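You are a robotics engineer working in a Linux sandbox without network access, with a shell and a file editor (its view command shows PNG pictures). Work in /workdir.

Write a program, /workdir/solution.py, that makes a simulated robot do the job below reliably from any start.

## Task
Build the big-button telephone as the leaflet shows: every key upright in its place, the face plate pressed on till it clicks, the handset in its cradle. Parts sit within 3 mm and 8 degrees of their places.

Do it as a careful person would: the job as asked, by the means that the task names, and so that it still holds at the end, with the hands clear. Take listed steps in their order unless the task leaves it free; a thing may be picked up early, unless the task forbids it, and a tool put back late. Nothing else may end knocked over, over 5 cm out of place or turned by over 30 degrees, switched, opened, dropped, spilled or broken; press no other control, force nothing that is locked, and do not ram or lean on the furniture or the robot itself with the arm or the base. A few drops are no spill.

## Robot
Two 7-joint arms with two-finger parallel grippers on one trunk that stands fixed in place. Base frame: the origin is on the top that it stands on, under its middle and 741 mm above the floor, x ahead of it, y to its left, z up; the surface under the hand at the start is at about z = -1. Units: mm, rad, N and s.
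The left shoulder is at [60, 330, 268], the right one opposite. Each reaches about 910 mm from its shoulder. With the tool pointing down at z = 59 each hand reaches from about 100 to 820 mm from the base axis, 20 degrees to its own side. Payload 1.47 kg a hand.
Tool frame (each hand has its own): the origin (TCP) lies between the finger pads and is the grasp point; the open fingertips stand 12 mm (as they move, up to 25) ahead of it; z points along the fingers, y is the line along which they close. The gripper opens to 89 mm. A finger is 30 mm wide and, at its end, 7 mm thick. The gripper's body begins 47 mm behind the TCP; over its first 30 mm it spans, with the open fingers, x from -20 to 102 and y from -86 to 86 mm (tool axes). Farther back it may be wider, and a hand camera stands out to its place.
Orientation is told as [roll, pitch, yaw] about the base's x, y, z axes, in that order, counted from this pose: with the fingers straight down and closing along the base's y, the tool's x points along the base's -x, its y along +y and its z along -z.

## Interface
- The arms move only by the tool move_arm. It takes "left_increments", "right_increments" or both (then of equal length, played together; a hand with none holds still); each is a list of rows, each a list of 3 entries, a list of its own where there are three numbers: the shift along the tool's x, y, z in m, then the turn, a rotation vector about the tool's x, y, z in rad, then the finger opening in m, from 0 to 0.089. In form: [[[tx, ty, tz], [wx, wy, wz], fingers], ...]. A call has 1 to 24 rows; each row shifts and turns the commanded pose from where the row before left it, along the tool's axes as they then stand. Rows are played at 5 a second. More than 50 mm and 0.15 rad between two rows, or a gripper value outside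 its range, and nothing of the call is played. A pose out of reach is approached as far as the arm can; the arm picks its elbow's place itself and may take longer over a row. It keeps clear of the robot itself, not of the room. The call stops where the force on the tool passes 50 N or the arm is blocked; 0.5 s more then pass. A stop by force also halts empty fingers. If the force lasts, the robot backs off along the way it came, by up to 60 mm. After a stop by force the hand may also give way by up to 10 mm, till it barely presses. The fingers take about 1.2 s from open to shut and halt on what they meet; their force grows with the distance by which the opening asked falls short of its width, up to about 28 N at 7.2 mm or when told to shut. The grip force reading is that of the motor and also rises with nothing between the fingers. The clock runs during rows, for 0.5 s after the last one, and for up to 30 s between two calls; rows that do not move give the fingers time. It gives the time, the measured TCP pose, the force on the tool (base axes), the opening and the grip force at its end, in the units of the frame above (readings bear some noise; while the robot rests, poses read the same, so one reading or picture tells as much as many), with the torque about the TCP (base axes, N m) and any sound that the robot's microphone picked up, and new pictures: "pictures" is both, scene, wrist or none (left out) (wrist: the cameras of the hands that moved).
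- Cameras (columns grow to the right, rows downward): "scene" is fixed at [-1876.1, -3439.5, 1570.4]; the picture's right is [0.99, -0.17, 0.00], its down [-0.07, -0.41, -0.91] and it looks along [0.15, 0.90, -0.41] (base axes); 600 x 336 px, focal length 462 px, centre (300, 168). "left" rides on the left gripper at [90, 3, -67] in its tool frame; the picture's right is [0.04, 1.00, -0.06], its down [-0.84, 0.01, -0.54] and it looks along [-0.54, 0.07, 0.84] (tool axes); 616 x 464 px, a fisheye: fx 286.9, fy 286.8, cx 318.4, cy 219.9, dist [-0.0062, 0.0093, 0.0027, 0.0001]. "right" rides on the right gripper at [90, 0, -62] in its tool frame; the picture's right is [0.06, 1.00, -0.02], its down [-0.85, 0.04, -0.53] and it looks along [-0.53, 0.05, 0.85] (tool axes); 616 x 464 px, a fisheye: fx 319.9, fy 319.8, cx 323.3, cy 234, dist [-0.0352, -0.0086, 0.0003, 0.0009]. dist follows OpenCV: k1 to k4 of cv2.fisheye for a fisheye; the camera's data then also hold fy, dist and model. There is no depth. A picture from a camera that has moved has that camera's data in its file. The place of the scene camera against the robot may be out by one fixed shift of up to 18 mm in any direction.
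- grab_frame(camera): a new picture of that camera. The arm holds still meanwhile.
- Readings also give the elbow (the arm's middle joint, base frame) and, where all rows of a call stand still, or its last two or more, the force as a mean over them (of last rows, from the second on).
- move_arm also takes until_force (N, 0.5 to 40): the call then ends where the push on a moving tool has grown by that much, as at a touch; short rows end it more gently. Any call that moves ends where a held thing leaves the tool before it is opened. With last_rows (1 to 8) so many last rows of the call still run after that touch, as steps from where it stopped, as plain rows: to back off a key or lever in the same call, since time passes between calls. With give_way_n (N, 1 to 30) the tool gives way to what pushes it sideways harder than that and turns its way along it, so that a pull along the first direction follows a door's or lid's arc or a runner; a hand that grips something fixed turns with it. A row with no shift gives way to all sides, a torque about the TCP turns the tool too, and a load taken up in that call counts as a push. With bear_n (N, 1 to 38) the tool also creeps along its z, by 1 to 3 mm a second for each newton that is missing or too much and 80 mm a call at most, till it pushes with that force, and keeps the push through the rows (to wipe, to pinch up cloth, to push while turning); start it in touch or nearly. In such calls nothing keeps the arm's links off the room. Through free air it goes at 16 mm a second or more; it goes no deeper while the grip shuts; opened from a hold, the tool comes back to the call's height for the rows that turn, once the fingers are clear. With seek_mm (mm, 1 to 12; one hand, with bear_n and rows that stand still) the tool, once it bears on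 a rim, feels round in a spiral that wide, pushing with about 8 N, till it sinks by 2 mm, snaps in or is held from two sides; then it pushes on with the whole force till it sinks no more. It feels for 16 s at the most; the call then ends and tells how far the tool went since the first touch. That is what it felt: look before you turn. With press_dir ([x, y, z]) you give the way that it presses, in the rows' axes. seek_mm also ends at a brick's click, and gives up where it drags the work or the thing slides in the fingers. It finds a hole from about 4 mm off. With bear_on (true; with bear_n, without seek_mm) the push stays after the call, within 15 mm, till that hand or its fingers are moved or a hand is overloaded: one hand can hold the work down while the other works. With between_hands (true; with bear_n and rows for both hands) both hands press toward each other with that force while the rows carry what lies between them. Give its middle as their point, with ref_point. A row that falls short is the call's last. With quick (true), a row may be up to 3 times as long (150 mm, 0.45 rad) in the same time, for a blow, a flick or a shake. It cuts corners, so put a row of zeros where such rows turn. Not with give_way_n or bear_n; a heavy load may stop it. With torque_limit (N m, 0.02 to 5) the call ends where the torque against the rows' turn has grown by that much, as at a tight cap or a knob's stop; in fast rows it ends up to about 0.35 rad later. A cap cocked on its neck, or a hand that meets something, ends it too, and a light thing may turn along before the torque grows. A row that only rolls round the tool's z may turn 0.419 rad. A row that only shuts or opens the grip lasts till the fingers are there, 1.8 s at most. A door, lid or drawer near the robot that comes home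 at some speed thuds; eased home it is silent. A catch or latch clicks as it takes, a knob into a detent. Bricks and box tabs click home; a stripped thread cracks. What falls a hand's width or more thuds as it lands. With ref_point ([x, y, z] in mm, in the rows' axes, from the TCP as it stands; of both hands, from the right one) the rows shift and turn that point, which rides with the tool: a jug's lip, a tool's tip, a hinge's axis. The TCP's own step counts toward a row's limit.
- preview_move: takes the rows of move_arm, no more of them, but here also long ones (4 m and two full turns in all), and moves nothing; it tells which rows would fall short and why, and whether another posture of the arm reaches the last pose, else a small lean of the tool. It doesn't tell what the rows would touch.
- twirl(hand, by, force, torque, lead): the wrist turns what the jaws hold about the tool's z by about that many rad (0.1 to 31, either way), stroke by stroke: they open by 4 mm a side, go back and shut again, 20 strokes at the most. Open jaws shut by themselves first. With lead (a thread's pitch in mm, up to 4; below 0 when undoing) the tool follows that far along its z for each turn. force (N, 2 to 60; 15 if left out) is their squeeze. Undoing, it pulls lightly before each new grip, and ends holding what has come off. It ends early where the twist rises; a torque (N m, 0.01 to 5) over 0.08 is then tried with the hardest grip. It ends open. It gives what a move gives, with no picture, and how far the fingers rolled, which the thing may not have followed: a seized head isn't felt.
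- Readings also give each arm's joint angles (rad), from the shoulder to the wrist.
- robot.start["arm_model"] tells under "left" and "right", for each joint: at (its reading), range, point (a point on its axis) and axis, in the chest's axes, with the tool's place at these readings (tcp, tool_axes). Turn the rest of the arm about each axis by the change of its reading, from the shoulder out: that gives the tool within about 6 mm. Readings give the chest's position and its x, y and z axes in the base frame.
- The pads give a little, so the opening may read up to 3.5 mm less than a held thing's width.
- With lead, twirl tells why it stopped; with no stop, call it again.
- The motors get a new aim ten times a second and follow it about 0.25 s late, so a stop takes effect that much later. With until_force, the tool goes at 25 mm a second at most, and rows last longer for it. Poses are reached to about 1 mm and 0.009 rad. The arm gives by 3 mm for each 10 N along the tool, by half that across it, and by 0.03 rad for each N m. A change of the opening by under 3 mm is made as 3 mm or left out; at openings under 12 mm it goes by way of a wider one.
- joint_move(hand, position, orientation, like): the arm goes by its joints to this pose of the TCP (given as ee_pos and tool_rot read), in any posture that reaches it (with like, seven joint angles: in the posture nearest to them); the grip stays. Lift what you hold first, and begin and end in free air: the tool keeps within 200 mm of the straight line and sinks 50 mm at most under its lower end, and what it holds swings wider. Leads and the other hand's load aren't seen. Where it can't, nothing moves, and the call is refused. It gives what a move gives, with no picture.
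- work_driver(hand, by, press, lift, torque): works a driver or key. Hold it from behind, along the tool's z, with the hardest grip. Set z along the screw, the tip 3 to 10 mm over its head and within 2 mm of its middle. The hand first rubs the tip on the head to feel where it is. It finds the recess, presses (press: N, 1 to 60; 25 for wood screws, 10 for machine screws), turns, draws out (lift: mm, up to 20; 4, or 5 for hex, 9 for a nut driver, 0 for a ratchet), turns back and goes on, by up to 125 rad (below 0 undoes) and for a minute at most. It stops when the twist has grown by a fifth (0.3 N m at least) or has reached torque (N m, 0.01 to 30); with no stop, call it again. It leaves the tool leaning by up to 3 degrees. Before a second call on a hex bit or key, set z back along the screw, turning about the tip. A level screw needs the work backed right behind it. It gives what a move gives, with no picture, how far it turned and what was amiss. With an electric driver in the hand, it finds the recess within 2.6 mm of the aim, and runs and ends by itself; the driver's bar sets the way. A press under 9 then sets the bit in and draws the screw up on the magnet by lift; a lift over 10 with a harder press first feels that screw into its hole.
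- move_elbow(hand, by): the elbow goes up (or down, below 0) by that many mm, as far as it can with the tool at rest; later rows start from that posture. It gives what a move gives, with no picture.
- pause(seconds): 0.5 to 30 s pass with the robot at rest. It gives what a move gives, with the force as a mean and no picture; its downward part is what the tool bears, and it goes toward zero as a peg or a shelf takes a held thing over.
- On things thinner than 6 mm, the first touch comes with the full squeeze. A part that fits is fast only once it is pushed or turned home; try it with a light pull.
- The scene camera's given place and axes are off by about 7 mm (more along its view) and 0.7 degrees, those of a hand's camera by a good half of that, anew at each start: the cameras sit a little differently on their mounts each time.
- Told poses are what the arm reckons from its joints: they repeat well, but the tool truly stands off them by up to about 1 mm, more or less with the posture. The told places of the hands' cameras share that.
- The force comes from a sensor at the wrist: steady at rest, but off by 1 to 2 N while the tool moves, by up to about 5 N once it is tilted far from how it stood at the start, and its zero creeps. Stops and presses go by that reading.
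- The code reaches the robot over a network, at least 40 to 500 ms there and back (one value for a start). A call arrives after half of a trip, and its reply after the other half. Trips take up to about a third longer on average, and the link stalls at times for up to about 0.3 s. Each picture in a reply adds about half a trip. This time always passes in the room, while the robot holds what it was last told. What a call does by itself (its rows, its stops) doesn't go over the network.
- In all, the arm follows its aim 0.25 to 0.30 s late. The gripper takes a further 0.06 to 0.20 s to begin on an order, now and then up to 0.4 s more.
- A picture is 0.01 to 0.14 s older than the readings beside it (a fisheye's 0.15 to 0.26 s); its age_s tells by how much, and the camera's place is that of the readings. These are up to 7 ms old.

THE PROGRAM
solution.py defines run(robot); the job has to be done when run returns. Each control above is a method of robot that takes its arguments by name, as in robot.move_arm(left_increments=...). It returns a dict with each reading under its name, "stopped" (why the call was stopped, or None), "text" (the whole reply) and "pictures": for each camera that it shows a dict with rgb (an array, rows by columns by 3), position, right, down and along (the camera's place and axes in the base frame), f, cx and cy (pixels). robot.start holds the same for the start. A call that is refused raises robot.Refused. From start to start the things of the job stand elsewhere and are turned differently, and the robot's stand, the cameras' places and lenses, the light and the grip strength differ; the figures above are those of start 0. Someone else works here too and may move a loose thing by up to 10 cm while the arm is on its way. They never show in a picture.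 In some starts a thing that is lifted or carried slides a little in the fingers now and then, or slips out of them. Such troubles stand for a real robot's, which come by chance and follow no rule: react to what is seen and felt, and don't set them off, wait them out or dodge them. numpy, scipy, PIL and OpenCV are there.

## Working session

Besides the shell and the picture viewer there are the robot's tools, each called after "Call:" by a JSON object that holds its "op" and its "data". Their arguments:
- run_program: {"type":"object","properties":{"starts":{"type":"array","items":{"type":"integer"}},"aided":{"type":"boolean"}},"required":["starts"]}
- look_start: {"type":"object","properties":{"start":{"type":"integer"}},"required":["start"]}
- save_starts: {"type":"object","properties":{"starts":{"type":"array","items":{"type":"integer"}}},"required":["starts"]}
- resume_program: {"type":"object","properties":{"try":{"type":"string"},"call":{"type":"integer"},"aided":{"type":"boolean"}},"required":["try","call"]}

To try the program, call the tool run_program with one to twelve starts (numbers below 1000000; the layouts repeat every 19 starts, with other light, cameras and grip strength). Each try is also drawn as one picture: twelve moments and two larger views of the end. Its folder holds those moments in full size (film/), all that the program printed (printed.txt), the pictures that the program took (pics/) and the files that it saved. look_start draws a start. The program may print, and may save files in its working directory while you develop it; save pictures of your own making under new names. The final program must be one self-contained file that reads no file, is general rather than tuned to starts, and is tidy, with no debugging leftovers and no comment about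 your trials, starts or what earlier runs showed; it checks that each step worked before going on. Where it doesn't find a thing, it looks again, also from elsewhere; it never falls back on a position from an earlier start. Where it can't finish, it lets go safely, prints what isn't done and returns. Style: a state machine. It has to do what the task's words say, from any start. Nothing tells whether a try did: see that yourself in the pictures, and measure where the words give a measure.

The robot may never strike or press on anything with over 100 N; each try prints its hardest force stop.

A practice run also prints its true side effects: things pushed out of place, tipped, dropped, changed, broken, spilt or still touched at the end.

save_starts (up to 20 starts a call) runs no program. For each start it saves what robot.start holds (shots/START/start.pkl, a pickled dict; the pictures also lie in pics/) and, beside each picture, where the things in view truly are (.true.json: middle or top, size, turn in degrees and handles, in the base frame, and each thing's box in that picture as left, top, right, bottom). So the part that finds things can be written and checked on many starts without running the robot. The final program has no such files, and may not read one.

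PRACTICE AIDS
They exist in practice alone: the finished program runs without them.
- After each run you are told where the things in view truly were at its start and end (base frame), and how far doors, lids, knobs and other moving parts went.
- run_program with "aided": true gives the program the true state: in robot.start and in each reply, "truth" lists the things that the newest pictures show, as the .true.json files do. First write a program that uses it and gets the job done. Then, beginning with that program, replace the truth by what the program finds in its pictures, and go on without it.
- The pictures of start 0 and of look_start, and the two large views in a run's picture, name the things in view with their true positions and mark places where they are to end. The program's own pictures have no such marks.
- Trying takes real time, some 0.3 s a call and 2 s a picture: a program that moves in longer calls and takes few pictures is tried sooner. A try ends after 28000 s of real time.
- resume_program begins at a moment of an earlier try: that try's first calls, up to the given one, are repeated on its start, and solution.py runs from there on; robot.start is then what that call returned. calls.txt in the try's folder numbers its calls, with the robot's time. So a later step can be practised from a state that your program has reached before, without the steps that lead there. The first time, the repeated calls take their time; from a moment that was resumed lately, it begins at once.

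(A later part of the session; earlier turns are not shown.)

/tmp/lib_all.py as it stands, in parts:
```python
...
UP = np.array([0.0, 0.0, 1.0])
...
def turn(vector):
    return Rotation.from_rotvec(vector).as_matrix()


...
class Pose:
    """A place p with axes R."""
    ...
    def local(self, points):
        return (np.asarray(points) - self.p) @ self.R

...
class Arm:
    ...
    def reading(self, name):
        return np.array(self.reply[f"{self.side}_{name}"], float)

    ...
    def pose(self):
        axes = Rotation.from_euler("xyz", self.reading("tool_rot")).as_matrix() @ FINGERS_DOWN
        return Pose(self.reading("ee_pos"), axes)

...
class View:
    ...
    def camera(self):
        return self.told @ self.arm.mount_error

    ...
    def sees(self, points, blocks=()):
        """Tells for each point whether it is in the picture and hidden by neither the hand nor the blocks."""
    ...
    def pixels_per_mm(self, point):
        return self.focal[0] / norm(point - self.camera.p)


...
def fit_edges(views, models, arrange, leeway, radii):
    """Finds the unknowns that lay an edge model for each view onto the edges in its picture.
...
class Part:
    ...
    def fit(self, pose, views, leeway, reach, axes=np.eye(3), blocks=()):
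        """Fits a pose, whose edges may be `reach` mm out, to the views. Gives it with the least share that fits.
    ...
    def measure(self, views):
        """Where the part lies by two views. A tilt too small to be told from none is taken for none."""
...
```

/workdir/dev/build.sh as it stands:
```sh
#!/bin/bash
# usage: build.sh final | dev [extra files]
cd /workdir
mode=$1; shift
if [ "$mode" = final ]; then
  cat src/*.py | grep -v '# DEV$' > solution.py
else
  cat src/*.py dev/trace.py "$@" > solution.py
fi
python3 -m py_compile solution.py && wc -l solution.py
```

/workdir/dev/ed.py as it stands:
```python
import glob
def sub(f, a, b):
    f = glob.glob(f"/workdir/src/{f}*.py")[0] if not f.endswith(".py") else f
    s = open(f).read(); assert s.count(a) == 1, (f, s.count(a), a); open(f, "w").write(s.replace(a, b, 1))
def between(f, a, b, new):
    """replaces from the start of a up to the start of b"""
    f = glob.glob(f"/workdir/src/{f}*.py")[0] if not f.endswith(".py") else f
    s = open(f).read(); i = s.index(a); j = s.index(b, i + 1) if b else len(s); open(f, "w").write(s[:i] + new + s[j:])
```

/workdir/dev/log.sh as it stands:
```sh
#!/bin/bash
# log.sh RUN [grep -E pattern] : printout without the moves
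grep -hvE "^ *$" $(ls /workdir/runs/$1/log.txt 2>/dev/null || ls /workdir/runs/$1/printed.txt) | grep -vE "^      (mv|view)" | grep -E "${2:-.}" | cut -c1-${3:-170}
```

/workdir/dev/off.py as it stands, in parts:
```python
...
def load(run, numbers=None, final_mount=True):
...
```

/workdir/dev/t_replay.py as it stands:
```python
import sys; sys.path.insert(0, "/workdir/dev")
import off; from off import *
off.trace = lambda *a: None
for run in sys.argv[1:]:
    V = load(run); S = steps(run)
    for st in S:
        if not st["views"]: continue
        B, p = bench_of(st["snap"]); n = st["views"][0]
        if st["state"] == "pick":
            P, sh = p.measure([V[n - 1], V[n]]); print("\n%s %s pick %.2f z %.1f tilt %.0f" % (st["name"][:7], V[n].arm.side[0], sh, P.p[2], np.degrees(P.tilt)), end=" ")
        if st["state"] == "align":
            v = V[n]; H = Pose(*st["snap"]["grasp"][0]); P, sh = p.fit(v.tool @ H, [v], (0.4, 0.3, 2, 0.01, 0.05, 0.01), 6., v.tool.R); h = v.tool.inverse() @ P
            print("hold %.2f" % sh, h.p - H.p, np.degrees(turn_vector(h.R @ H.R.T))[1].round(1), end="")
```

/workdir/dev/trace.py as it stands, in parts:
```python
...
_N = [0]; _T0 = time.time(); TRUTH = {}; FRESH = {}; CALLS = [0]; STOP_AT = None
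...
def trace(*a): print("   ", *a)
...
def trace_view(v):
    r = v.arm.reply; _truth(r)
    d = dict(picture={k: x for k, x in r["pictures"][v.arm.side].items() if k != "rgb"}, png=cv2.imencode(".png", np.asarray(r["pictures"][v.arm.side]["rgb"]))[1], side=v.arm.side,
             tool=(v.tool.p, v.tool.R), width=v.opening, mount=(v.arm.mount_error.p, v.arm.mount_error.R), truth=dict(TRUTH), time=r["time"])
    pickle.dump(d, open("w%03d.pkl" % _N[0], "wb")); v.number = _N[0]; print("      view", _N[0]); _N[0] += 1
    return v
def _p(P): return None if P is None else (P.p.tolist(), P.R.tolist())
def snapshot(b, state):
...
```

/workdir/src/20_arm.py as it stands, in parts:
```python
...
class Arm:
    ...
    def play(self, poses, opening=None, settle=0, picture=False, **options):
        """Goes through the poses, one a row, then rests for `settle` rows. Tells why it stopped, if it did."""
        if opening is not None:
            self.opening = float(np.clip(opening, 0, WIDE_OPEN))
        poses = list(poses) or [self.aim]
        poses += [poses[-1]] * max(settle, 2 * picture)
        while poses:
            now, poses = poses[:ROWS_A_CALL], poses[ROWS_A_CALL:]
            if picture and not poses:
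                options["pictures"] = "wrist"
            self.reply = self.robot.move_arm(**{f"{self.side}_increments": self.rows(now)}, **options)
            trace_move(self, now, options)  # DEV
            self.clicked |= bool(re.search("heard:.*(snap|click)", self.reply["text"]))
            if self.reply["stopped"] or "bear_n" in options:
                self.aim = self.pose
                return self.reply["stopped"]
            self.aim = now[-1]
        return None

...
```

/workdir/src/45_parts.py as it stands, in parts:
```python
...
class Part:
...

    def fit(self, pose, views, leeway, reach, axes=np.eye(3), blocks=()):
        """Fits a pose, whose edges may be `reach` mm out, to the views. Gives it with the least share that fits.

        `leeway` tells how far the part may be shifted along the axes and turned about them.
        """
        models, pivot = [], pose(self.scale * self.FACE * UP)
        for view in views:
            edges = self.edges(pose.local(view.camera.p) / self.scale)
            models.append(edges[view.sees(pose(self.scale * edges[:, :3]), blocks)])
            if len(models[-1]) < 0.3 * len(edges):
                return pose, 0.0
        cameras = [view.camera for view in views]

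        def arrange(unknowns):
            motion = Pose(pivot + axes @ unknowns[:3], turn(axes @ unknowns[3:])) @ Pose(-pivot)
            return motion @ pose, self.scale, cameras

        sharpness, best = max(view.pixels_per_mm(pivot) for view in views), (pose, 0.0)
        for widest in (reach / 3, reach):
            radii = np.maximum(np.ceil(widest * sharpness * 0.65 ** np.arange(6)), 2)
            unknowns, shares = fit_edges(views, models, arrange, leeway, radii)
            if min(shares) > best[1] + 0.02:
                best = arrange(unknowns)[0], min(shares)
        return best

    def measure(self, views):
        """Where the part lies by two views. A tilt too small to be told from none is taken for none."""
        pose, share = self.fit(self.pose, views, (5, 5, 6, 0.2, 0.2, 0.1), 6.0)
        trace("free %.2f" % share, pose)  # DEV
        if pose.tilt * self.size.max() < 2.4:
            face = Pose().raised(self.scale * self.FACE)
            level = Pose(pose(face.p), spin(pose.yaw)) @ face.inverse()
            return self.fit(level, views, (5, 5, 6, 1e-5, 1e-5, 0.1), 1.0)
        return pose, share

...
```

View /workdir/view/m.png

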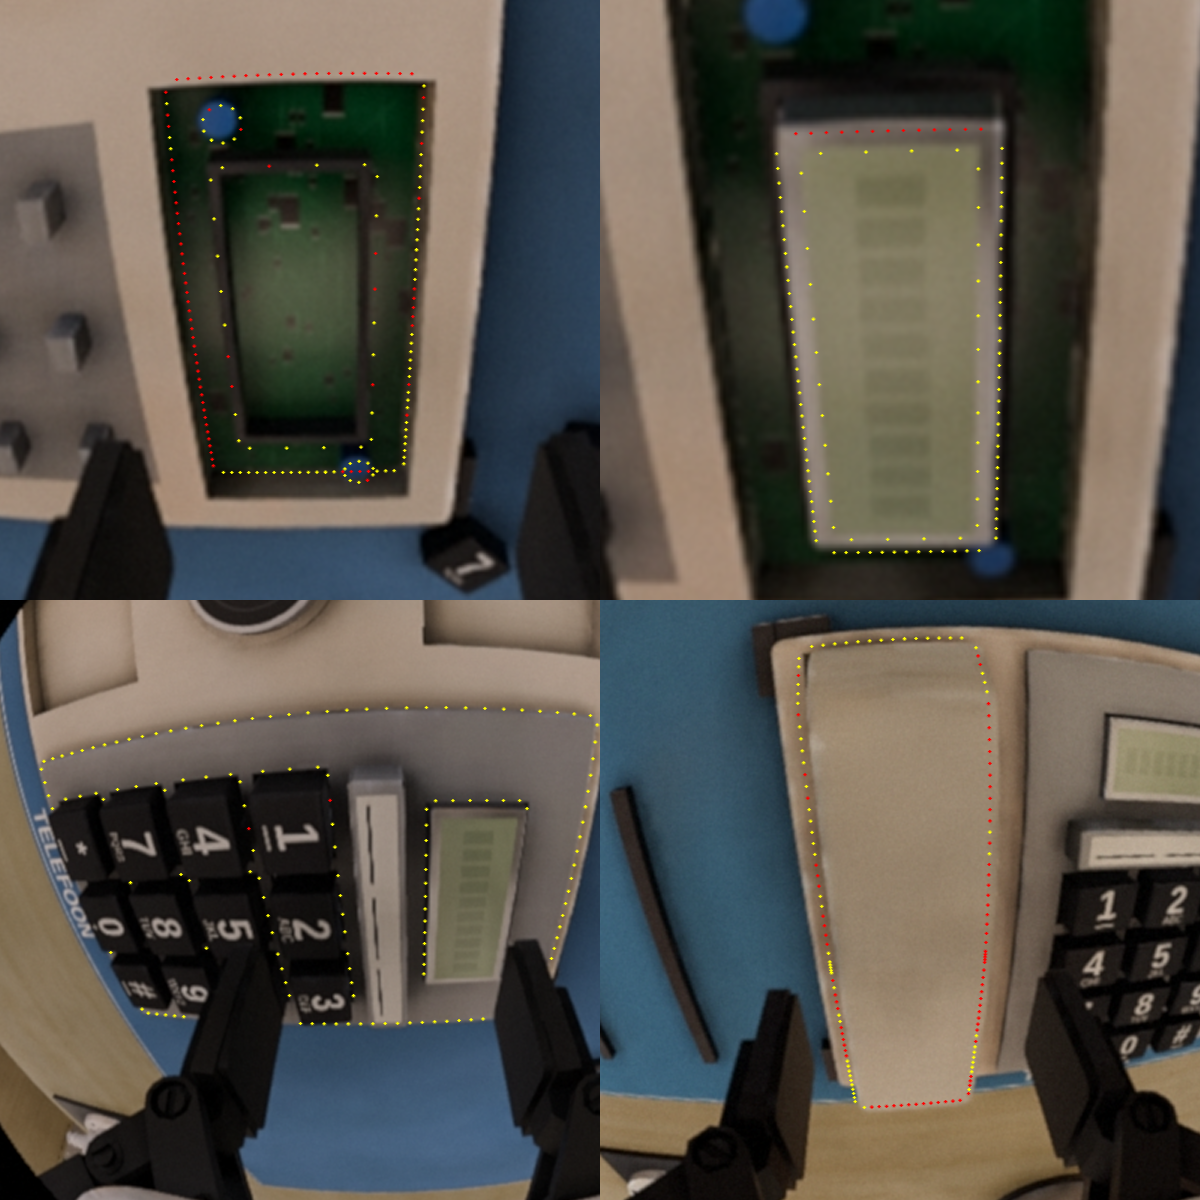

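```bash
cd /workdir && PYTHONPATH=dev python3 - <<'EOF'
from ed import *
between("45", "    def fit(self, pose, views", "    def measure(self", '''    def fit(self, pose, views, leeway, reach, axes=np.eye(3), blocks=()):
        """Fits a pose, whose edges may be `reach` mm out, to the views. Gives it with the least share that fits.

        `leeway` tells how far the part may be shifted along the axes and turned about them.
        The told place of each earlier view may be a little out against that of the last.
        """
        models, pivot = [], pose(self.scale * self.FACE * UP)
        for view in views:
            edges = self.edges(pose.local(view.camera.p) / self.scale)
            models.append(edges[view.sees(pose(self.scale * edges[:, :3]), blocks)])
            if len(models[-1]) < 0.3 * len(edges):
                return pose, 0.0
        cameras, leeway = [view.camera for view in views], np.r_[leeway, [0.3] * 3 * (len(views) - 1)]

        def arrange(unknowns):
            motion = Pose(pivot + axes @ unknowns[:3], turn(axes @ unknowns[3:6])) @ Pose(-pivot)
            earlier = [Pose(camera.p + shift, camera.R) for camera, shift in zip(cameras, unknowns[6:].reshape(-1, 3))]
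            return motion @ pose, self.scale, earlier + cameras[-1:]

        sharpness, best = max(view.pixels_per_mm(pivot) for view in views), (pose, 0.0)
        for widest in (reach / 3, reach):
            radii = np.maximum(np.ceil(widest * sharpness * 0.65 ** np.arange(6)), 2)
            unknowns, shares = fit_edges(views, models, arrange, leeway, radii)
            if min(shares) > best[1] + 0.02:
                best = arrange(unknowns)[0], min(shares)
        return best

''')
sub("20", "max(settle, 2 * picture)", "max(settle, 3 * picture)")
sub("dev/trace.py", '''print("      view", _N[0]); _N[0] += 1
''', '''print("      view", _N[0], trace_rest(v.arm)); _N[0] += 1
''')
sub("dev/trace.py", "def _p(P):", '''REST = False
def trace_rest(arm):
    if not REST: return ""
    r = arm.robot.pause(seconds=0.5)
    return "rest %s %s" % (np.subtract(r[arm.side + "_ee_pos"], arm.reading("ee_pos")), np.degrees(np.subtract(r[arm.side + "_tool_rot"], arm.reading("tool_rot"))))
def _p(P):''')
EOF
python3 dev/t_replay.py 009_start13
```

```text
circuit r pick 0.92 z 9.0 tilt 0 hold 0.88 [-0.59 -0.1   0.38] -0.1
speaker l pick 0.84 z -0.7 tilt 0 
speaker l pick 0.94 z 0.4 tilt 0 hold 0.72 [-0.22 -0.08 -0.24] -0.6
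display r pick 0.95 z 1.8 tilt 0 hold 0.73 [ 0.23 -0.33  1.28] -0.1
key 1 l pick 0.94 z 0.9 tilt 0 hold 0.95 [ 0.34  0.21 -0.19] 0.2
key 2 l pick 0.98 z 1.1 tilt 0 hold 0.99 [0.01 0.34 0.78] 0.0
key 3 l pick 0.82 z 1.4 tilt 0 
key 3 l pick 0.84 z 0.9 tilt 0 
key 3 l pick 0.84 z 0.7 tilt 0 hold 0.99 [-0.05  0.27 -0.25] 0.2
key 4 l pick 0.96 z 1.5 tilt 0 hold 0.92 [ 0.21 -0.1   1.25] -0.0
key 5 l pick 0.92 z 1.4 tilt 0 
key 5 l pick 0.94 z 1.0 tilt 0 hold 0.99 [-0.06  0.09  0.54] -0.3
key 6 l pick 0.83 z 1.9 tilt 0 hold 0.95 [-0.04 -0.03  2.71] -0.4
key 7 l pick 0.85 z 1.2 tilt 0 hold 0.99 [0.27 0.18 0.05] 0.9
key 8 r pick 0.95 z 2.7 tilt 0 hold 0.90 [ 0.21 -0.05 -0.06] 0.5
key 9 r pick 0.89 z 2.2 tilt 0 hold 0.97 [ 0.16 -0.08 -1.08] 0.1
key * r pick 0.94 z 2.7 tilt 0 hold 0.93 [ 0.26 -0.33  0.49] 0.4
key 0 r pick 0.86 z 2.8 tilt 0 hold 0.96 [ 0.17 -0.2   0.43] 1.0
key # r pick 0.94 z 3.0 tilt 0 hold 0.98 [ 0.01 -0.16 -0.01] 0.6
face pl r pick 0.94 z 8.9 tilt 0 
face pl r pick 0.92 z 9.1 tilt 0 hold 0.78 [-0.19  0.25 -0.17] -0.0
handset l pick 0.98 z 0.4 tilt 0 hold 0.87 [ 0.77 -0.38  0.5 ] -0.2
```

```bash
cd /workdir && echo "REST = True" > /tmp/rest.py && dev/build.sh dev /tmp/rest.py
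```

```text
1548 solution.py
```

Call:
{"op": "run_program", "data": {"starts": [5,18,2], "aided": true}}

```text
start 5: the program ran to its end; ended at 999 s after 576 calls; force stops 0; side effects: none; picture: runs/012_start5/film.png
truly, at the start (base frame, mm): telephone circuit board middle [479.0, -116.0, 11.0], turned -93.0 degrees; display module middle [465.0, -305.0, 8.0], turned 36.0 degrees; speaker capsule middle [475.0, 360.0, 5.0], turned 4.0 degrees; one keycap middle [459.0, 37.0, 6.0], turned -66.0 degrees; two keycap middle [319.0, -49.0, 6.0], turned 163.0 degrees; three keycap middle [394.0, -207.0, 6.0], turned -19.0 degrees; five keycap middle [509.0, -212.0, 6.0], turned 55.0 degrees; six keycap middle [489.0, -15.0, 6.0], turned 123.0 degrees; seven keycap middle [200.0, -146.0, 6.0], turned 110.0 degrees; eight keycap middle [467.0, 185.0, 6.0], turned 64.0 degrees; star keycap middle [312.0, -167.0, 6.0], turned 5.0 degrees; hash keycap middle [132.0, -225.0, -2.0], turned 81.0 degrees; cordless handset middle [345.0, 500.0, 20.0], turned -69.0 degrees; face plate middle [311.0, 316.0, 15.0], turned -88.0 degrees; telephone leaflet middle [633.0, 133.0, 119.0], turned -89.0 degrees; telephone base middle [330.0, 106.0, 16.0], turned -90.0 degrees
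truly, at the end (base frame, mm): display module middle [388.0, 72.0, 20.0], turned 90.0 degrees; one keycap middle [335.0, 104.0, 29.0], turned -90.0 degrees; two keycap middle [335.0, 71.0, 29.0], turned -90.0 degrees; three keycap middle [335.0, 38.0, 29.0], turned -90.0 degrees; four keycap middle [309.0, 103.0, 29.0], turned -90.0 degrees; five keycap middle [309.0, 71.0, 29.0], turned -90.0 degrees; six keycap middle [309.0, 38.0, 29.0], turned -90.0 degrees; seven keycap middle [283.0, 103.0, 29.0], turned -90.0 degrees; eight keycap middle [283.0, 70.0, 29.0], turned -90.0 degrees; nine keycap middle [284.0, 38.0, 29.0], turned -90.0 degrees; zero keycap middle [258.0, 70.0, 29.0], turned -90.0 degrees; hash keycap middle [258.0, 37.0, 29.0], turned -90.0 degrees; cordless handset middle [331.0, 175.0, 34.0], turned -90.0 degrees; face plate middle [331.0, 71.0, 30.0], turned -90.0 degrees; price card middle [616.0, -600.0, 152.0], turned -138.0 degrees

start 18: the program ran to its end; ended at 794 s after 529 calls; force stops 0; side effects: none; picture: runs/012_start18/film.png
truly, at the start (base frame, mm): telephone circuit board middle [419.0, -92.0, 16.0], turned -92.0 degrees; display module middle [438.0, -245.0, 14.0], turned -127.0 degrees; speaker capsule middle [365.0, 358.0, 10.0], turned -20.0 degrees; one keycap middle [250.0, -29.0, 12.0], turned 38.0 degrees; two keycap middle [314.0, -319.0, 12.0], turned -11.0 degrees; three keycap middle [329.0, -106.0, 12.0], turned -67.0 degrees; four keycap middle [366.0, -238.0, 12.0], turned -117.0 degrees; five keycap middle [276.0, -272.0, 12.0], turned -125.0 degrees; six keycap middle [424.0, 100.0, 12.0], turned -43.0 degrees; seven keycap middle [129.0, -145.0, 4.0], turned 125.0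 degrees; eight keycap middle [190.0, -74.0, 12.0], turned 151.0 degrees; nine keycap middle [125.0, 15.0, 4.0], turned 27.0 degrees; star keycap middle [395.0, 162.0, 12.0], turned 134.0 degrees; zero keycap middle [-20.0, -216.0, 4.0], turned 20.0 degrees; hash keycap middle [240.0, -110.0, 12.0], turned -157.0 degrees; cordless handset middle [295.0, 517.0, 22.0], turned -27.0 degrees
truly, at the end (base frame, mm): display module middle [329.0, 86.0, 25.0], turned -88.0 degrees; one keycap middle [277.0, 115.0, 33.0], turned -89.0 degrees; two keycap middle [278.0, 84.0, 33.0], turned -88.0 degrees; three keycap middle [279.0, 53.0, 33.0], turned -88.0 degrees; four keycap middle [253.0, 114.0, 33.0], turned -89.0 degrees; five keycap middle [254.0, 82.0, 33.0], turned -88.0 degrees; six keycap middle [254.0, 52.0, 33.0], turned -88.0 degrees; seven keycap middle [228.0, 113.0, 33.0], turned -88.0 degrees; eight keycap middle [229.0, 82.0, 33.0], turned -88.0 degrees; nine keycap middle [230.0, 51.0, 33.0], turned -89.0 degrees; star keycap middle [204.0, 112.0, 33.0], turned -89.0 degrees; zero keycap middle [204.0, 81.0, 33.0], turned -89.0 degrees; hash keycap middle [205.0, 50.0, 33.0], turned -89.0 degrees; cordless handset middle [271.0, 183.0, 38.0], turned -88.0 degrees; face plate middle [274.0, 83.0, 34.0], turned -88.0 degrees; price card middle [578.0, -626.0, 158.0], turned -61.0 degrees

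start 2: the program ran to its end; ended at 927 s after 533 calls; force stops 0; side effects: none; picture: runs/012_start2/film.png
truly, at the start (base frame, mm): telephone circuit board middle [501.0, -78.0, 12.0], turned -89.0 degrees; display module middle [556.0, -211.0, 9.0], turned 176.0 degrees; speaker capsule middle [483.0, 427.0, 5.0], turned 31.0 degrees; one keycap middle [521.0, -293.0, 7.0], turned 36.0 degrees; two keycap middle [248.0, -199.0, 7.0], turned 117.0 degrees; three keycap middle [462.0, 135.0, 7.0], turned 105.0 degrees; four keycap middle [243.0, -268.0, 7.0], turned -30.0 degrees; five keycap middle [304.0, -310.0, 7.0], turned -22.0 degrees; six keycap middle [325.0, -22.0, 7.0], turned -178.0 degrees; seven keycap middle [278.0, -98.0, 7.0], turned -151.0 degrees; eight keycap middle [379.0, -98.0, 7.0], turned -131.0 degrees; nine keycap middle [152.0, 25.0, -1.0], turned -149.0 degrees; star keycap middle [364.0, -245.0, 7.0], turned 108.0 degrees; zero keycap middle [403.0, -35.0, 7.0], turned -177.0 degrees; hash keycap middle [152.0, -171.0, -1.0], turned 8.0 degrees; cordless handset middle [319.0, 486.0, 21.0], turned -85.0 degrees
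truly, at the end (base frame, mm): display module middle [400.0, 106.0, 21.0], turned 94.0 degrees; one keycap middle [344.0, 135.0, 30.0], turned -86.0 degrees; two keycap middle [346.0, 102.0, 30.0], turned -86.0 degrees; three keycap middle [348.0, 69.0, 30.0], turned -85.0 degrees; four keycap middle [318.0, 134.0, 30.0], turned -86.0 degrees; five keycap middle [320.0, 101.0, 30.0], turned -86.0 degrees; six keycap middle [323.0, 67.0, 30.0], turned -87.0 degrees; seven keycap middle [293.0, 132.0, 30.0], turned -86.0 degrees; eight keycap middle [295.0, 98.0, 30.0], turned -87.0 degrees; nine keycap middle [297.0, 66.0, 30.0], turned -86.0 degrees; star keycap middle [267.0, 129.0, 30.0], turned -86.0 degrees; zero keycap middle [269.0, 97.0, 30.0], turned -86.0 degrees; hash keycap middle [271.0, 64.0, 30.0], turned -86.0 degrees; cordless handset middle [336.0, 206.0, 35.0], turned -86.0 degrees; face plate middle [342.0, 102.0, 31.0], turned -86.0 degrees; price card middle [670.0, -619.0, 153.0], turned -84.0 degrees
```

```bash
cd /workdir && for r in 012_start5 012_start18 012_start2; do echo == $r; tail -3 runs/$r/log.txt | cut -c1-100; dev/log.sh $r "^[a-zN]|felt|seek|push|preview"; done; grep -h " rest " runs/012_start5/log.txt | grep view | awk 'NR%4==0' | cut -c1-80; python3 - <<'EOF'
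import pickle
d=pickle.load(open('/workdir/runs/012_start5/end.pkl','rb'))['truth']
for k,v in d.items(): print(k, {a:b for a,b in v.items() if a!='name'})
EOF
```

```text
== 012_start5
## withdraw  t991.1 cpu 33 real 1268
      mv l t997.3 n18 [327.8 460.1 329.8] rot [-0.2 -0.2 45.9] e [-2.2  0.1 -0.2] F [ 0.  -1.1  0. ]
      mv l t999.2 n1 [327.2 460.3 329.1] rot [-0.2  0.  46. ] e [-1.3  0.3 -0.9] F [ 0.2 -0.4  0.1] 
    deck felt -0.05646250669349229
    deck felt 0.20500772052788818
    height after seek 4.1 [ 0.   1.  -0.1] [ 0.8  -0.6   4.12]
    height after seek 3.5 [-0.4  0.3  0. ] [ 1.34 -0.98  3.48]
key 4, inspect: not where it was
    height after seek 6.8 [0.3 0.  0. ] [-0.61 -1.08  6.8 ]
    height after seek 6.3 [-0.5 -0.7  0.1] [ 0.99 -0.6   6.29]
    height after seek 5.7 [-0.5 -0.5  0.9] [-2.86  2.31  5.75]
    height after seek 14.2 [ 0.4 -2.1  4.3] [-2.04  0.76 14.2 ]
face plate, insert: it does not go in
face plate, inspect: not where it was
== 012_start18
## choose handset t789.9 cpu 29 real 1044
## withdraw  t789.9 cpu 29 real 1044
      mv l t793.9 n10 [330.8 459.8 330.2] rot [ 0.3  0.3 45.7] e [ 0.8 -0.2  0.2] F [-0.3  0.2  0.3]
    deck felt 0.28236687001137994
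    deck felt 0.8547229615999044
    height after seek 0.0 [0.9 0.6 0.5] [-0.74 -1.57  0.05]
display, pick: it has moved
display, inspect: not where it was
    height after seek 1.5 [0.5 1.2 0.4] [ 0.05 -1.29  1.5 ]
    height after seek 2.7 [0.3 0.9 0.4] [ 0.09 -0.82  2.71]
    height after seek 6.0 [-0.2  1.9 -0.1] [-1.03  1.64  5.98]
key *, inspect: not where it was
    preview left hand would fall short: row 4 (row 4: the arm would meet the robot's body; short by 3.0 mm and 0.0 rad; no clear posture reaches the last pose from here; 
    preview left hand would fall short: row 23 (row 23: the arm would meet the robot's body; short by 3.0 mm and 0.0 rad; no clear posture reaches the last pose from here
    preview left hand would fall short: row 24 (row 24: the arm would meet the robot's body; short by 3.0 mm and 0.0 rad; no clear posture reaches the last pose from here
    preview left hand would fall short: row 24 (row 24: the arm would meet the robot's body; short by 3.0 mm and 0.0 rad; no clear posture reaches the last pose from here
    preview left hand would fall short: row 24 (row 24: the arm would meet the robot's body; short by 4.0 mm and 0.017 rad; no clear posture reaches the last pose from he
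    preview left hand would fall short: row 24 (row 24: the arm would meet the robot's body; short by 4.0 mm and 0.0 rad; no clear posture reaches the last pose from here
    preview left hand would fall short: row 3, 4 (row 3: the arm would meet the robot's body; short by 8.0 mm and 0.035 rad; no clear posture reaches the last pose from h
    preview left hand would fall short: row 22 (row 22: the arm would meet the robot's body; short by 8.0 mm and 0.017 rad; no clear posture reaches the last pose from he
    preview left hand would fall short: row 23, 24 (row 23: the arm would meet the robot's body; short by 5.0 mm and 0.0 rad; no clear posture reaches the last pose from 
    preview left hand would fall short: row 5 (row 5: the arm would meet the robot's body; short by 21.0 mm and 0.0 rad; no clear posture reaches the last pose from here;
== 012_start2
## choose handset t920.5 cpu 29 real 1244
## withdraw  t920.5 cpu 29 real 1244
      mv l t927.0 n18 [330.9 461.2 329.5] rot [-0.4  0.3 45.6] e [ 0.9  1.2 -0.5] F [ 0.4  0.2 -0.1]
    deck felt -0.0131788800880841
    deck felt 0.6550480769091891
    height after seek 4.9 [ 1.  -0.3  0.4] [0.9  0.96 4.86]
key 3, inspect: not where it was
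    height after seek 5.9 [-0.4  0.4  1. ] [-1.54 -1.12  5.88]
    height after seek 5.8 [ 1.9 -0.2  0.2] [0.36 0.27 5.76]
key 9, inspect: not where it was
    height after seek 6.6 [ 0.5 -0.1  0.2] [-1.22  1.05  6.64]
    height after seek 7.0 [2.7 1.2 1. ] [0.88 0.37 7.02]
    height after seek 2.2 [0.1 1.2 0.8] [-0.67  0.8   2.23]
      view 3 rest [0. 0. 0.] [0. 0. 0.]
      view 7 rest [0.  0.1 0. ] [0.   0.   0.06]
      view 11 rest [0. 0. 0.] [0. 0. 0.]
      view 15 rest [ 0.1  0.  -0.2] [0. 0. 0.]
      view 19 rest [0.  0.  0.1] [-0.11  0.    0.  ]
      view 23 rest [0.  0.1 0.1] [0. 0. 0.]
      view 27 rest [-0.1 -0.1  0. ] [0. 0. 0.]
      view 31 rest [0. 0. 0.] [0. 0. 0.]
      view 35 rest [0. 0. 0.] [0. 0. 0.]
      view 39 rest [0.1 0.1 0.1] [ 0.    0.06 -0.11]
      view 43 rest [-0.2  0.1 -0.1] [0. 0. 0.]
      view 47 rest [-0.1  0.  -0.1] [0. 0. 0.]
      view 51 rest [-0.1  0.   0. ] [0. 0. 0.]
      view 55 rest [0. 0. 0.] [0.   0.11 0.  ]
      view 59 rest [-0.1  0.   0. ] [ 0.06 -0.06  0.  ]
      view 63 rest [0.6 0.  0.2] [0. 0. 0.]
      view 67 rest [0.  0.  0.1] [0. 0. 0.]
      view 71 rest [ 0.  -0.1  0.1] [0. 0. 0.]
      view 75 rest [0. 0. 0.] [0. 0. 0.]
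      view 79 rest [0.  0.  0.1] [0. 0. 0.]
      view 83 rest [0. 0. 0.] [0.   0.   0.11]
      view 87 rest [-0.1 -0.1  0. ] [ 0.    0.   -0.11]
      view 91 rest [-0.1  0.   0. ] [0. 0. 0.]
telephone circuit board {'centre': [388.0, 72.0, 14.0], 'size': [109.0, 54.0, 10.0], 'yaw': -90.0, 'tilt': 0, 'foot_top_z': [9.0, 19.0]}
display module {'centre': [388.0, 72.0, 20.0], 'size': [69.0, 28.0, 18.0], 'yaw': 90.0, 'tilt': 0, 'foot_top_z': [11.0, 29.0]}
speaker capsule {'centre': [330.0, 175.0, 26.0], 'size': [36.0, 36.0, 11.0], 'yaw': -20.0, 'tilt': 0, 'foot_top_z': [21.0, 32.0]}
one keycap {'centre': [335.0, 104.0, 29.0], 'size': [27.0, 20.0, 14.0], 'yaw': -90.0, 'tilt': 1, 'foot_top_z': [22.0, 36.0]}
two keycap {'centre': [335.0, 71.0, 29.0], 'size': [27.0, 20.0, 14.0], 'yaw': -90.0, 'tilt': 1, 'foot_top_z': [22.0, 36.0]}
three keycap {'centre': [335.0, 38.0, 29.0], 'size': [27.0, 20.0, 14.0], 'yaw': -90.0, 'tilt': 1, 'foot_top_z': [22.0, 36.0]}
five keycap {'centre': [309.0, 71.0, 29.0], 'size': [27.0, 20.0, 14.0], 'yaw': -90.0, 'tilt': 0, 'foot_top_z': [22.0, 36.0]}
six keycap {'centre': [309.0, 38.0, 29.0], 'size': [27.0, 20.0, 14.0], 'yaw': -90.0, 'tilt': 0, 'foot_top_z': [22.0, 36.0]}
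seven keycap {'centre': [283.0, 103.0, 29.0], 'size': [27.0, 20.0, 14.0], 'yaw': -90.0, 'tilt': 0, 'foot_top_z': [22.0, 36.0]}
eight keycap {'centre': [283.0, 70.0, 29.0], 'size': [27.0, 20.0, 14.0], 'yaw': -90.0, 'tilt': 0, 'foot_top_z': [22.0, 36.0]}
star keycap {'centre': [257.0, 103.0, 29.0], 'size': [27.0, 20.0, 14.0], 'yaw': -90.0, 'tilt': 1, 'foot_top_z': [22.0, 36.0]}
hash keycap {'centre': [258.0, 37.0, 29.0], 'size': [27.0, 20.0, 14.0], 'yaw': -90.0, 'tilt': 2, 'foot_top_z': [22.0, 36.0]}
cordless handset {'centre': [331.0, 175.0, 34.0], 'size': [48.0, 183.0, 41.0], 'yaw': -90.0, 'tilt': 0, 'foot_top_z': [13.0, 54.0]}
face plate {'centre': [355.0, -162.0, 8.0], 'size': [125.0, 180.0, 17.0], 'yaw': -89.0, 'tilt': 0, 'foot_top_z': [-1.0, 16.0]}
telephone leaflet {'centre': [633.0, 133.0, 119.0], 'size': [405.0, 186.0, 256.0], 'yaw': -89.0, 'tilt': 0, 'foot_top_z': [-9.0, 247.0]}
telephone base {'centre': [330.0, 105.0, 16.0], 'size': [208.0, 194.0, 33.0], 'yaw': -90.0, 'tilt': 0, 'foot_top_z': [-1.0, 32.0]}
four keycap {'centre': [309.0, 103.0, 29.0], 'size': [27.0, 20.0, 14.0], 'yaw': -90.0, 'tilt': 0, 'foot_top_z': [22.0, 36.0]}
nine keycap {'centre': [284.0, 38.0, 29.0], 'size': [27.0, 20.0, 14.0], 'yaw': -90.0, 'tilt': 0, 'foot_top_z': [22.0, 36.0]}
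zero keycap {'centre': [258.0, 70.0, 29.0], 'size': [27.0, 20.0, 14.0], 'yaw': -90.0, 'tilt': 0, 'foot_top_z': [22.0, 36.0]}
blue telephone board {'centre': [361.0, 71.0, 0.0], 'size': [872.0, 337.0, 17.0], 'yaw': -90.0, 'tilt': 0, 'foot_top_z': [-9.0, 8.0]}
folded yellow t-shirt {'centre': [347.0, -149.0, -306.0], 'size': [215.0, 244.0, 21.0], 'yaw': -92.0, 'tilt': 0, 'foot_top_z': [-318.0, -294.0]}
router leaflet {'centre': [711.0, -176.0, -196.0], 'size': [405.0, 186.0, 256.0], 'yaw': -90.0, 'tilt': 0, 'foot_top_z': [-324.0, -68.0]}
green pile board {'centre': [342.0, -148.0, -320.0], 'size': [259.0, 305.0, 7.0], 'yaw': -91.0, 'tilt': 0, 'foot_top_z': [-324.0, -316.0]}
```

View /workdir/runs/012_start5/film.png

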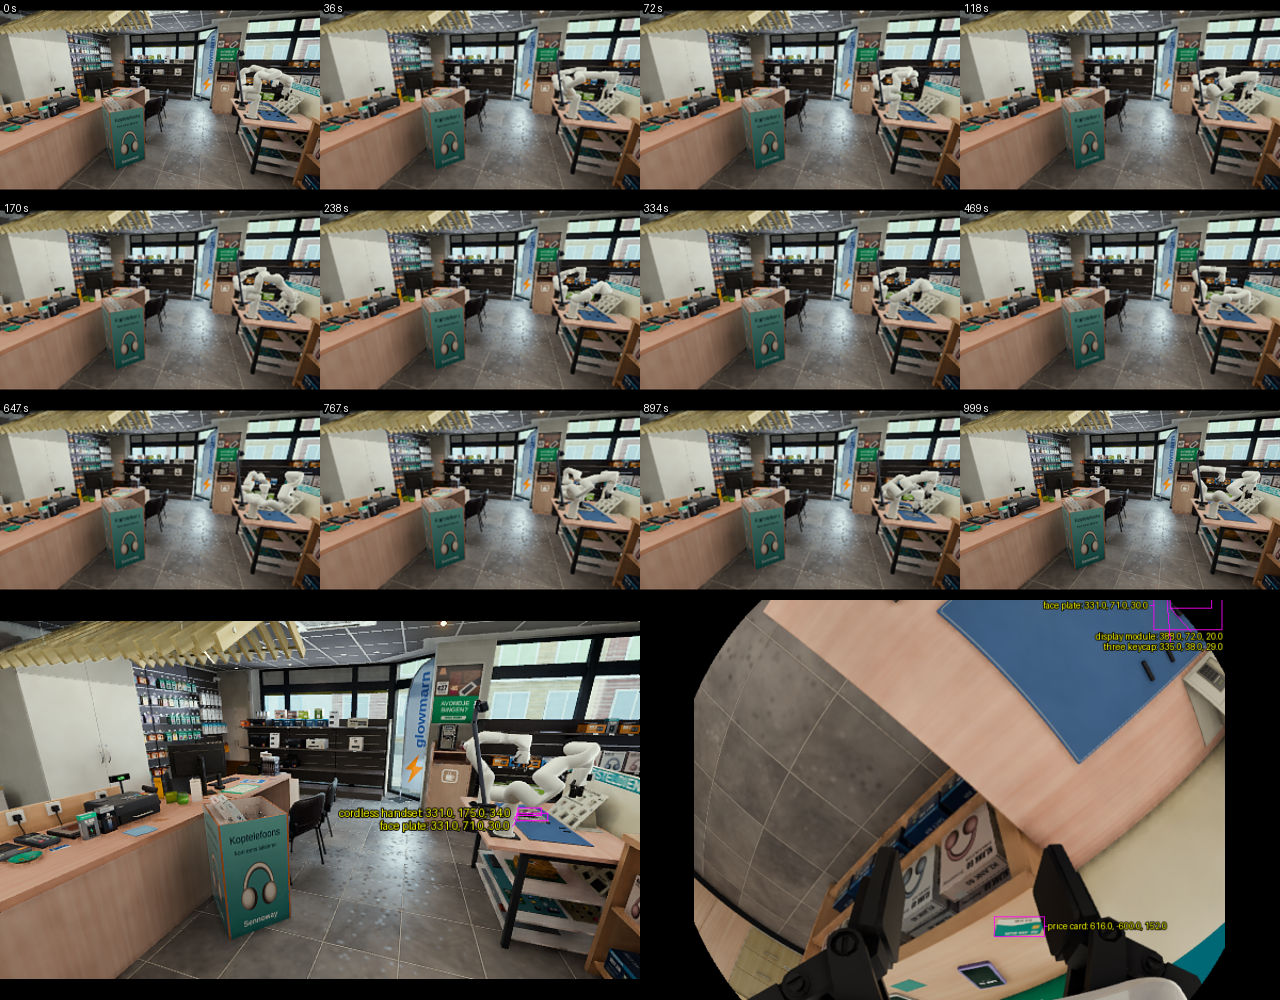

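```bash
cd /workdir && awk '/## inspect face plate/{f=1} f' runs/012_start5/log.txt | grep -v "view " | sed -E 's/ q \[[^]]*\]//; s/ cpu.*//' | cut -c1-190 | head -75
```

```text
## inspect face plate t844.3
      mv l t849.0 n11 [333.3 333.1 116.9] rot [ 0.4 -0.4 92.4] e [-1.4  0.9  1.1] F [-0.3 -0.4  0.2] w 29.5 0.1   
    inspect 0.98 (311.1, 316.2, 6.4) yaw -87.3 tilt 0.2
    note face plate (311.1, 316.2, 6.4) yaw -87.3 tilt 0.2 0.98
## pick face plate t849.0
      mv l t853.1 n6 [338.7 318.8  62.7] rot [ 0.3 -0.3 92.9] e [-1.3  1.2  0.9] F [-0.3 -0.7  0.2] w 29.5 0.0   
    free 0.92 (310.9, 316.2, 6.6) yaw -87.3 tilt 0.2
    pick 0.91 (310.9, 316.2, 6.7) yaw -87.3 tilt 0.0 lean 0.00 open 30 
      mv l t855.5 n1 [339.1 317.9  62.8] rot [ 0.3 -0.3 92.9] e [-0.6  0.4  0.8] F [-0.3 -0.5  0. ] w 29.5 0.0   
      mv l t857.4 n4 [339.1 318.1  36.2] rot [ 0.4 -0.4 92.9] e [-0.6  0.6 -0.1] F [-0.4 -0.6  0.1] w 29.5 0.0 {'until_force': 5.0}  
      mv l t859.0 n1 [340.1 317.   38.7] rot [ 0.2 -0.6 92.9] e [ 0.4 -0.5  2.4] F [-0.4 -3.   6.9] w 14.0 27.6   
      mv l t860.1 n2 [338.9 318.3  50.4] rot [ 0.2 -0.3 92.9] e [-0.8  0.8  0.1] F [-0.2 -0.4 -0.8] w 14.0 27.6   
## align face plate t860.1
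      mv l t863.6 n12 [359.4  71.4  75.7] rot [ 0.1 -0.8 90.6] e [ 0.3  0.1 -0.3] F [ 0.  -0.2 -0.5] w 14.0 28.1   
    hold 0.51 d [2.13 0.18 0.52] deg [ 0.2  -0.25 -0.39] 
    refit 0.00 (329.6, 106.4, 21.4) yaw -89.6 tilt 0.0 [0. 0. 0.]
## insert face plate t863.6
      mv l t866.4 n3 [359.5  73.3  70. ] rot [ 0.6 -0.7 90.1] e [ 0.2 -0.  -1.2] F [ 0.  -0.6 -0.8] w 14.0 28.3   
      mv l t867.7 n2 [359.3  73.5  69.8] rot [-0.1 -0.4 90.1] e [-0.1  0.2 -0.9] F [-0.2 -0.5 -0.6] w 14.0 28.3   
      mv l t868.9 n2 [359.6  73.7  70.4] rot [ 0.4 -0.3 90.1] e [ 0.2  0.3 -0.1] F [-0.2 -0.8 -0.9] w 14.0 27.8   
    over [ 0.15  0.27 16.7 ] [-0.04  0.2   0.12] entry 13.4 rest 0.0
      mv l t870.1 n7 [359.9  73.2  68.3] rot [ 0.5 -0.4 90.1] e [ 0.5 -0.2 18.5] F [-0.2 -0.6  0.9] w 14.0 28.0 {'until_force': 5.0} stopped in row 3 (left hand): the force on the tool chang
    height 14.5 [-0.2 -0.6  0.9]
      mv l t887.5 n3 [357.3  74.1  68. ] rot [ 0.4 -0.2 88.9] e [-2.6  0.9 -0.3] F [ 0.4 -2.1  4.3] w 14.0 27.5 {'bear_n': 6.0, 'seek_mm': 3.0}  ['the left tool went since the first touch: [
    height after seek 14.2 [ 0.4 -2.1  4.3] [-2.04  0.76 14.2 ]
      mv l t888.7 n2 [356.3  75.6  77.1] rot [ 0.4 -0.2 90.1] e [-1.   1.5 -2.9] F [ 0.  -0.6 -0.7] w 14.0 27.5   
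face plate, insert: it does not go in
## set_aside face plate t888.7
      mv l t891.7 n8 [ 385.1 -142.9   51.5] rot [ 0.3 -0.4 91.1] e [ 4.   1.4 -2.7] F [-0.1 -0.6 -0.4] w 14.0 27.7   
      mv l t893.9 n9 [ 383.  -143.1   32.3] rot [ 0.2 -0.3 91. ] e [ 1.9  1.2 12.1] F [ 0.  -0.4 -0.8] w 14.0 28.2 {'until_force': 3.0} stopped in row 7 (left hand): the force on the tool ch
      mv l t895.1 n1 [ 383.  -143.3   32.4] rot [ 0.2 -0.2 91. ] e [ 0.  -0.2  0.1] F [ 0.1 -0.4  0.1] w 18.1 0.0   
      mv l t896.5 n3 [ 382.6 -143.2   49.3] rot [ 0.2 -0.3 91. ] e [-0.4 -0.1  0.1] F [-0.2 -0.6 -0.1] w 18.1 0.0   
## inspect face plate t896.5
      mv l t898.6 n5 [ 377.8 -131.   108.9] rot [-0.1  0.1 91.1] e [-0.1  0.3  0.1] F [ 0.1 -0.5 -0.4] w 30.0 0.2   
    inspect 0.51 (354.9, -145.9, -0.8) yaw -88.6 tilt 0.4
face plate, inspect: not where it was
## inspect face plate t898.6
## search face plate t898.6
      mv l t904.4 n16 [330.8 459.9 330.1] rot [-0.1 -0.2 45.7] e [ 0.8 -0.1  0.1] F [-0.2 -0.3 -0.2] w 30.0 0.0   
      mv l t906.4 n1 [331.  459.9 329.9] rot [-0.1 -0.1 45.7] e [ 0.8 -0.1 -0.1] F [ 0.  -0.3 -0.2] w 30.0 0.1 {'elbow': 1}  ['left hand out of reach, approached as far as the arm can: row 1
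      mv r t910.1 n13 [ 442.7 -141.1  134.3] rot [-0.4 20.4  0.8] e [ 0.4 -1.7 -2.3] F [-0.3 -0.4 -0.2] w 88.3 0.1   
    note face plate (354.7, -161.9, -0.1) yaw -89.0 tilt 0.2 0.96
## inspect face plate t910.1
      mv r t916.3 n15 [ 380.2 -175.2  113.8] rot [ -0.2  -0.1 -89.2] e [ 0.1 -0.5  0. ] F [-0.1 -0.8 -0.3] w 30.0 0.1   
    inspect 0.85 (355.0, -161.8, -0.8) yaw -89.0 tilt 0.2
    note face plate (355.0, -161.8, -0.8) yaw -89.0 tilt 0.2 0.85
## pick face plate t916.3
      mv r t920.4 n6 [ 383.8 -162.9   55.1] rot [ -0.4  -0.3 -89.1] e [-0.2 -1.5  0.5] F [-0.4 -0.3  0. ] w 30.0 0.0   
    free 0.71 (354.6, -162.0, -0.6) yaw -89.0 tilt 0.3
    pick 0.71 (354.5, -162.0, -0.5) yaw -89.0 tilt 0.0 lean 0.00 open 30 TRUE-est [ 0.5 -0.   0.2] yaw -0 tilt 0
      mv r t922.9 n1 [ 383.7 -161.8   55.2] rot [ -0.4  -0.3 -89.1] e [ 0.4 -0.3  0.5] F [-0.4 -0.4  0. ] w 30.0 0.1   
      mv r t924.7 n4 [ 383.7 -161.8   29.4] rot [ -0.4  -0.2 -89.2] e [ 0.4 -0.3  0.3] F [-0.9 -0.5  0. ] w 30.0 0.0 {'until_force': 5.0}  
      mv r t926.1 n1 [ 383.4 -161.9   29.3] rot [  0.1  -0.1 -89.2] e [ 0.1 -0.4  0.2] F [-0.7 -1.   0.2] w 14.0 27.8   
      mv r t927.3 n2 [ 383.2 -162.1   43. ] rot [  0.1  -0.1 -89.1] e [-0.1 -0.6 -0.1] F [-0.5 -0.8 -1.2] w 14.0 28.2   
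## align face plate t927.3
      mv r t930.6 n11 [359.8  71.4  72.8] rot [ -0.2  -0.2 -89.7] e [ 0.7  0.  -1.1] F [-0.6 -0.4 -0.7] w 14.0 27.6   
    hold 0.67 d [-0.4   0.02 -0.09] deg [ 0.02  0.05 -0.17] 
    refit 0.97 (329.9, 105.8, 21.4) yaw -89.9 tilt 0.0 [ 0.28 -0.56  0.02]
## insert face plate t930.6
      mv r t933.4 n3 [358.8  71.3  68.2] rot [ -0.2  -0.3 -90.2] e [-0.3  0.3 -0.3] F [-0.4 -0.4 -0.7] w 14.0 27.4   
    over [-0.47  0.26 17.21] [-0.18  0.25 -0.14] entry 13.4 rest 0.0
      mv r t935.6 n8 [359.   71.   53.1] rot [ -0.2  -0.3 -90.1] e [-0.1 -0.1  6. ] F [-0.2 -0.7  0.3] w 14.0 27.8 {'until_force': 5.0} stopped in row 7 (right hand): the force on the tool c
    height 2.0 [-0.2 -0.7  0.3]
      mv r t937.4 n1 [359.4  71.   53.4] rot [ -0.2  -0.2 -90.1] e [0.4 0.  0.3] F [ 1.8 -0.6  0.5] w 17.6 0.0   
      mv r t938.8 n3 [359.6  71.2  69.8] rot [ -0.2  -0.2 -90.1] e [ 0.6  0.2 -0.2] F [-0.5 -0.4 -0.2] w 18.1 0.0   
## press face plate t938.8
      mv r t940.3 n4 [359.2  71.2  78.9] rot [  0.3  -0.1 -90.1] e [ 0.   0.1 -0.5] F [-0.5 -0.6  0. ] w 0.0 22.4   
      mv r t942.3 n6 [358.9  71.8  63.6] rot [  0.2  -0.1 -90. ] e [-0.3  0.7  7.6] F [-0.8 -0.6  0.9] w 0.0 22.0 {'until_force': 3.0} stopped in row 6 (right hand): the force on the tool ch
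      mv r t944.3 n6 [359.1  71.9  63.1] rot [  0.1   0.1 -89.9] e [ 0.2  0.1 -0.5] F [-0.8 -0.9 13. ] w 0.0 22.4 {'bear_n': 14.0, 'give_way_n': 1.0}  
      mv r t946.2 n6 [358.7  71.5  62.5] rot [  0.4   0.1 -89.8] e [-0.4 -0.4 -0.6] F [-0.8 -0.4 25. ] w 0.0 22.3 {'bear_n': 26.0, 'give_way_n': 1.0}  ['heard: snap']
    press [1.6 1.1 0.5] [-0.8 -0.4 25. ] True
      mv r t947.2 n1 [356.8  65.5  62.8] rot [ -0.3  -0.5 -89.9] e [ -1.9  -6.  -14.7] F [-0.1 -0.2  0.4] w 0.0 22.3   
## check face plate t947.2
      mv r t949.0 n5 [356.7  66.5  95.6] rot [ -0.4  -0.5 -89.9] e [-0.8  0.3 -0.8] F [-0.5  0.1 -0.1] w 60.3 0.1   
    refit 0.97 (330.1, 105.8, 21.2) yaw -89.9 tilt 0.0 [ 0.2   0.04 -0.21]
```

```bash
cd /workdir && cat > dev/seg.sh <<'EOF'
#!/bin/bash
# seg.sh RUN 'header' lines [occurrence]: the full log from a state header on
awk -v h="## $2 t" -v n=${4:-1} 'index($0,h)==1{c++} c>=n' /workdir/runs/$1/log.txt | sed -E 's/ q \[[^]]*\]//; s/ cpu.*//; s/ rest \[.*//; s/stopped in row ([0-9]+) \([a-z ]*\): the force on the tool ch.*/STOP\1/; s/ +/ /g' | cut -c1-${5:-170} | head -$3
EOF
chmod +x dev/seg.sh; dev/seg.sh 012_start5 "insert key 5" 32; grep -h "went since" runs/012_start5/log.txt | sed -E 's/.*(\[.the [a-z]+ tool went)/\1/' | cut -c1-250; grep -A8 "## align face" runs/012_start5/log.txt | grep view
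```

```text
## insert key 5 t469.4
 mv r t472.1 n3 [309.2 70. 68.6] rot [ 0.3 -0.8 -179.8] e [-0.3 -0.4 -0.3] F [ 0.1 0.1 -0.2] w 26.7 27.8 
 over [-0.33 -0.55 14.65] [-0.27 0.01 -0.03] entry 10.9 rest 6.0
 mv r t473.9 n3 [310.2 70.8 62.6] rot [ 0.2 -0.8 -179.8] e [0.7 0.5 2.7] F [ 0.9 -0.2 -0.2] w 26.7 27.7 {'until_force': 5.0} STOP3
 height 8.7 [ 0.9 -0.2 -0.2]
 mv r t475.1 n1 [309. 70.2 62.6] rot [ 0.2 -0.8 -179.8] e [-1.2 -0.6 0. ] F [ 0.5 -0.3 -0.1] w 30.8 0.2 
 mv r t476.3 n2 [308.6 70.1 75.6] rot [ 0.2 -0.8 -179.8] e [-1.6 -0.7 0.4] F [ 0.1 -0.4 -0.2] w 30.8 0.0 
## press key 5 t476.3
 mv r t477.9 n4 [309.2 70.1 74.2] rot [ 0. -0.1 -179.8] e [-0. -0.3 0.4] F [ 0.2 -0.4 -0.3] w 0.0 22.3 
 mv r t479.4 n6 [309.1 70.3 66.6] rot [ 0. -0.1 -179.8] e [-0.1 -0.1 13.7] F [-0.1 -0.2 -0.1] w 0.0 22.6 {'until_force': 3.0} STOP4
 mv r t481.4 n6 [309.4 70. 61.6] rot [ -0.4 0.1 -179.8] e [ 0.3 -0.3 -5. ] F [-0.1 -1. 10.8] w 0.0 22.3 {'bear_n': 14.0, 'give_way_n': 1.0} 
 mv r t483.4 n6 [309.6 70.1 59.7] rot [ -0.7 0.2 -179.7] e [ 0.2 0.1 -1.9] F [ 0.5 -2.1 29. ] w 0.0 21.5 {'bear_n': 30.0, 'give_way_n': 1.0} 
 mv r t485.4 n6 [309.6 70.1 59.6] rot [ -0.8 0.3 -179.7] e [ 0. 0. -0.1] F [ 0.5 -1. 39.2] w 0.0 21.8 {'bear_n': 38.0, 'give_way_n': 1.0} 
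 press [7.7 2.7 0.8 0.7] [ 0.5 -1. 39.2] False
 mv r t486.4 n1 [309. 68.2 59.9] rot [ -0.5 0. -179.7] e [ -0.6 -1.9 -14.7] F [ 2.5 5.7 12.1] w 0.0 22.1 
## check key 5 t486.4
 mv r t488.4 n5 [308.3 64. 88. ] rot [ 0.5 -0.3 -179.6] e [-1.2 -4.9 -8.3] F [ 0.1 -0.1 -0.5] w 60.1 0.1 
 view 47
 refit 0.98 (330.6, 105.4, 21.4) yaw -89.7 tilt 0.0 [-0.07 0.16 0.05]
 check 0.85 (-0.2, -1.0, 0.1) yaw -0.1 tilt 0.1 TRUE-est [-0.2 -0.6 0.8] yaw -0 tilt 0
## choose key 5 t488.4
## inspect key 6 t488.4
 mv r t493.2 n11 [451.5 33.4 73.3] rot [ 1.1 -0.2 123.1] e [-0.5 -0.3 -2.6] F [ 0.3 0. -0.4] w 36.0 0.1 
 view 48
 note key 6 (488.3, -14.5, 0.5) yaw 123.6 tilt 0.2 0.92
## pick key 6 t493.2
 mv r t497.5 n7 [487.5 -15.5 53. ] rot [ 0.4 0. 123.5] e [-0.8 -0.9 0. ] F [ 0.1 -0.3 -0.2] w 36.0 0.0 
 view 49
 free 0.81 (487.8, -14.7, -0.1) yaw 123.6 tilt 2.6
 pick 0.88 (488.6, -14.7, 0.3) yaw 122.8 tilt 0.0 lean 0.00 open 36 TRUE-est [ 0.4 -0.3 -1.1] yaw 0 tilt 0
 mv r t499.9 n1 [488.5 -15.1 52.8] rot [ 0.5 0. 123. ] e [-0.1 -0.4 -0.2] F [ 0.2 -0.1 -0.4] w 36.0 0.1 
 mv r t501.6 n3 [487.8 -15.3 31.2] rot [ 0.5 0.1 123. ] e [-0.8 -0.6 -0. ] F [0.6 0.2 0. ] w 36.0 0.0 {'until_force': 5.0} 
['the right tool went since the first touch: [0.4, -1.0, -6.1]']
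['the right tool went since the first touch: [1.8, -1.6, -5.5]']
['the right tool went since the first touch: [-0.4, -0.9, -2.3]']
['the right tool went since the first touch: [1.0, -0.4, -3.0]']
['the left tool went since the first touch: [-3.5, 2.7, -4.0]']
['the left tool went since the first touch: [-2.8, 0.8, -0.3]']
      view 80 rest [-0.1  0.1 -0.1] [0. 0. 0.]
      view 85 rest [0. 0. 0.] [0. 0. 0.]
```

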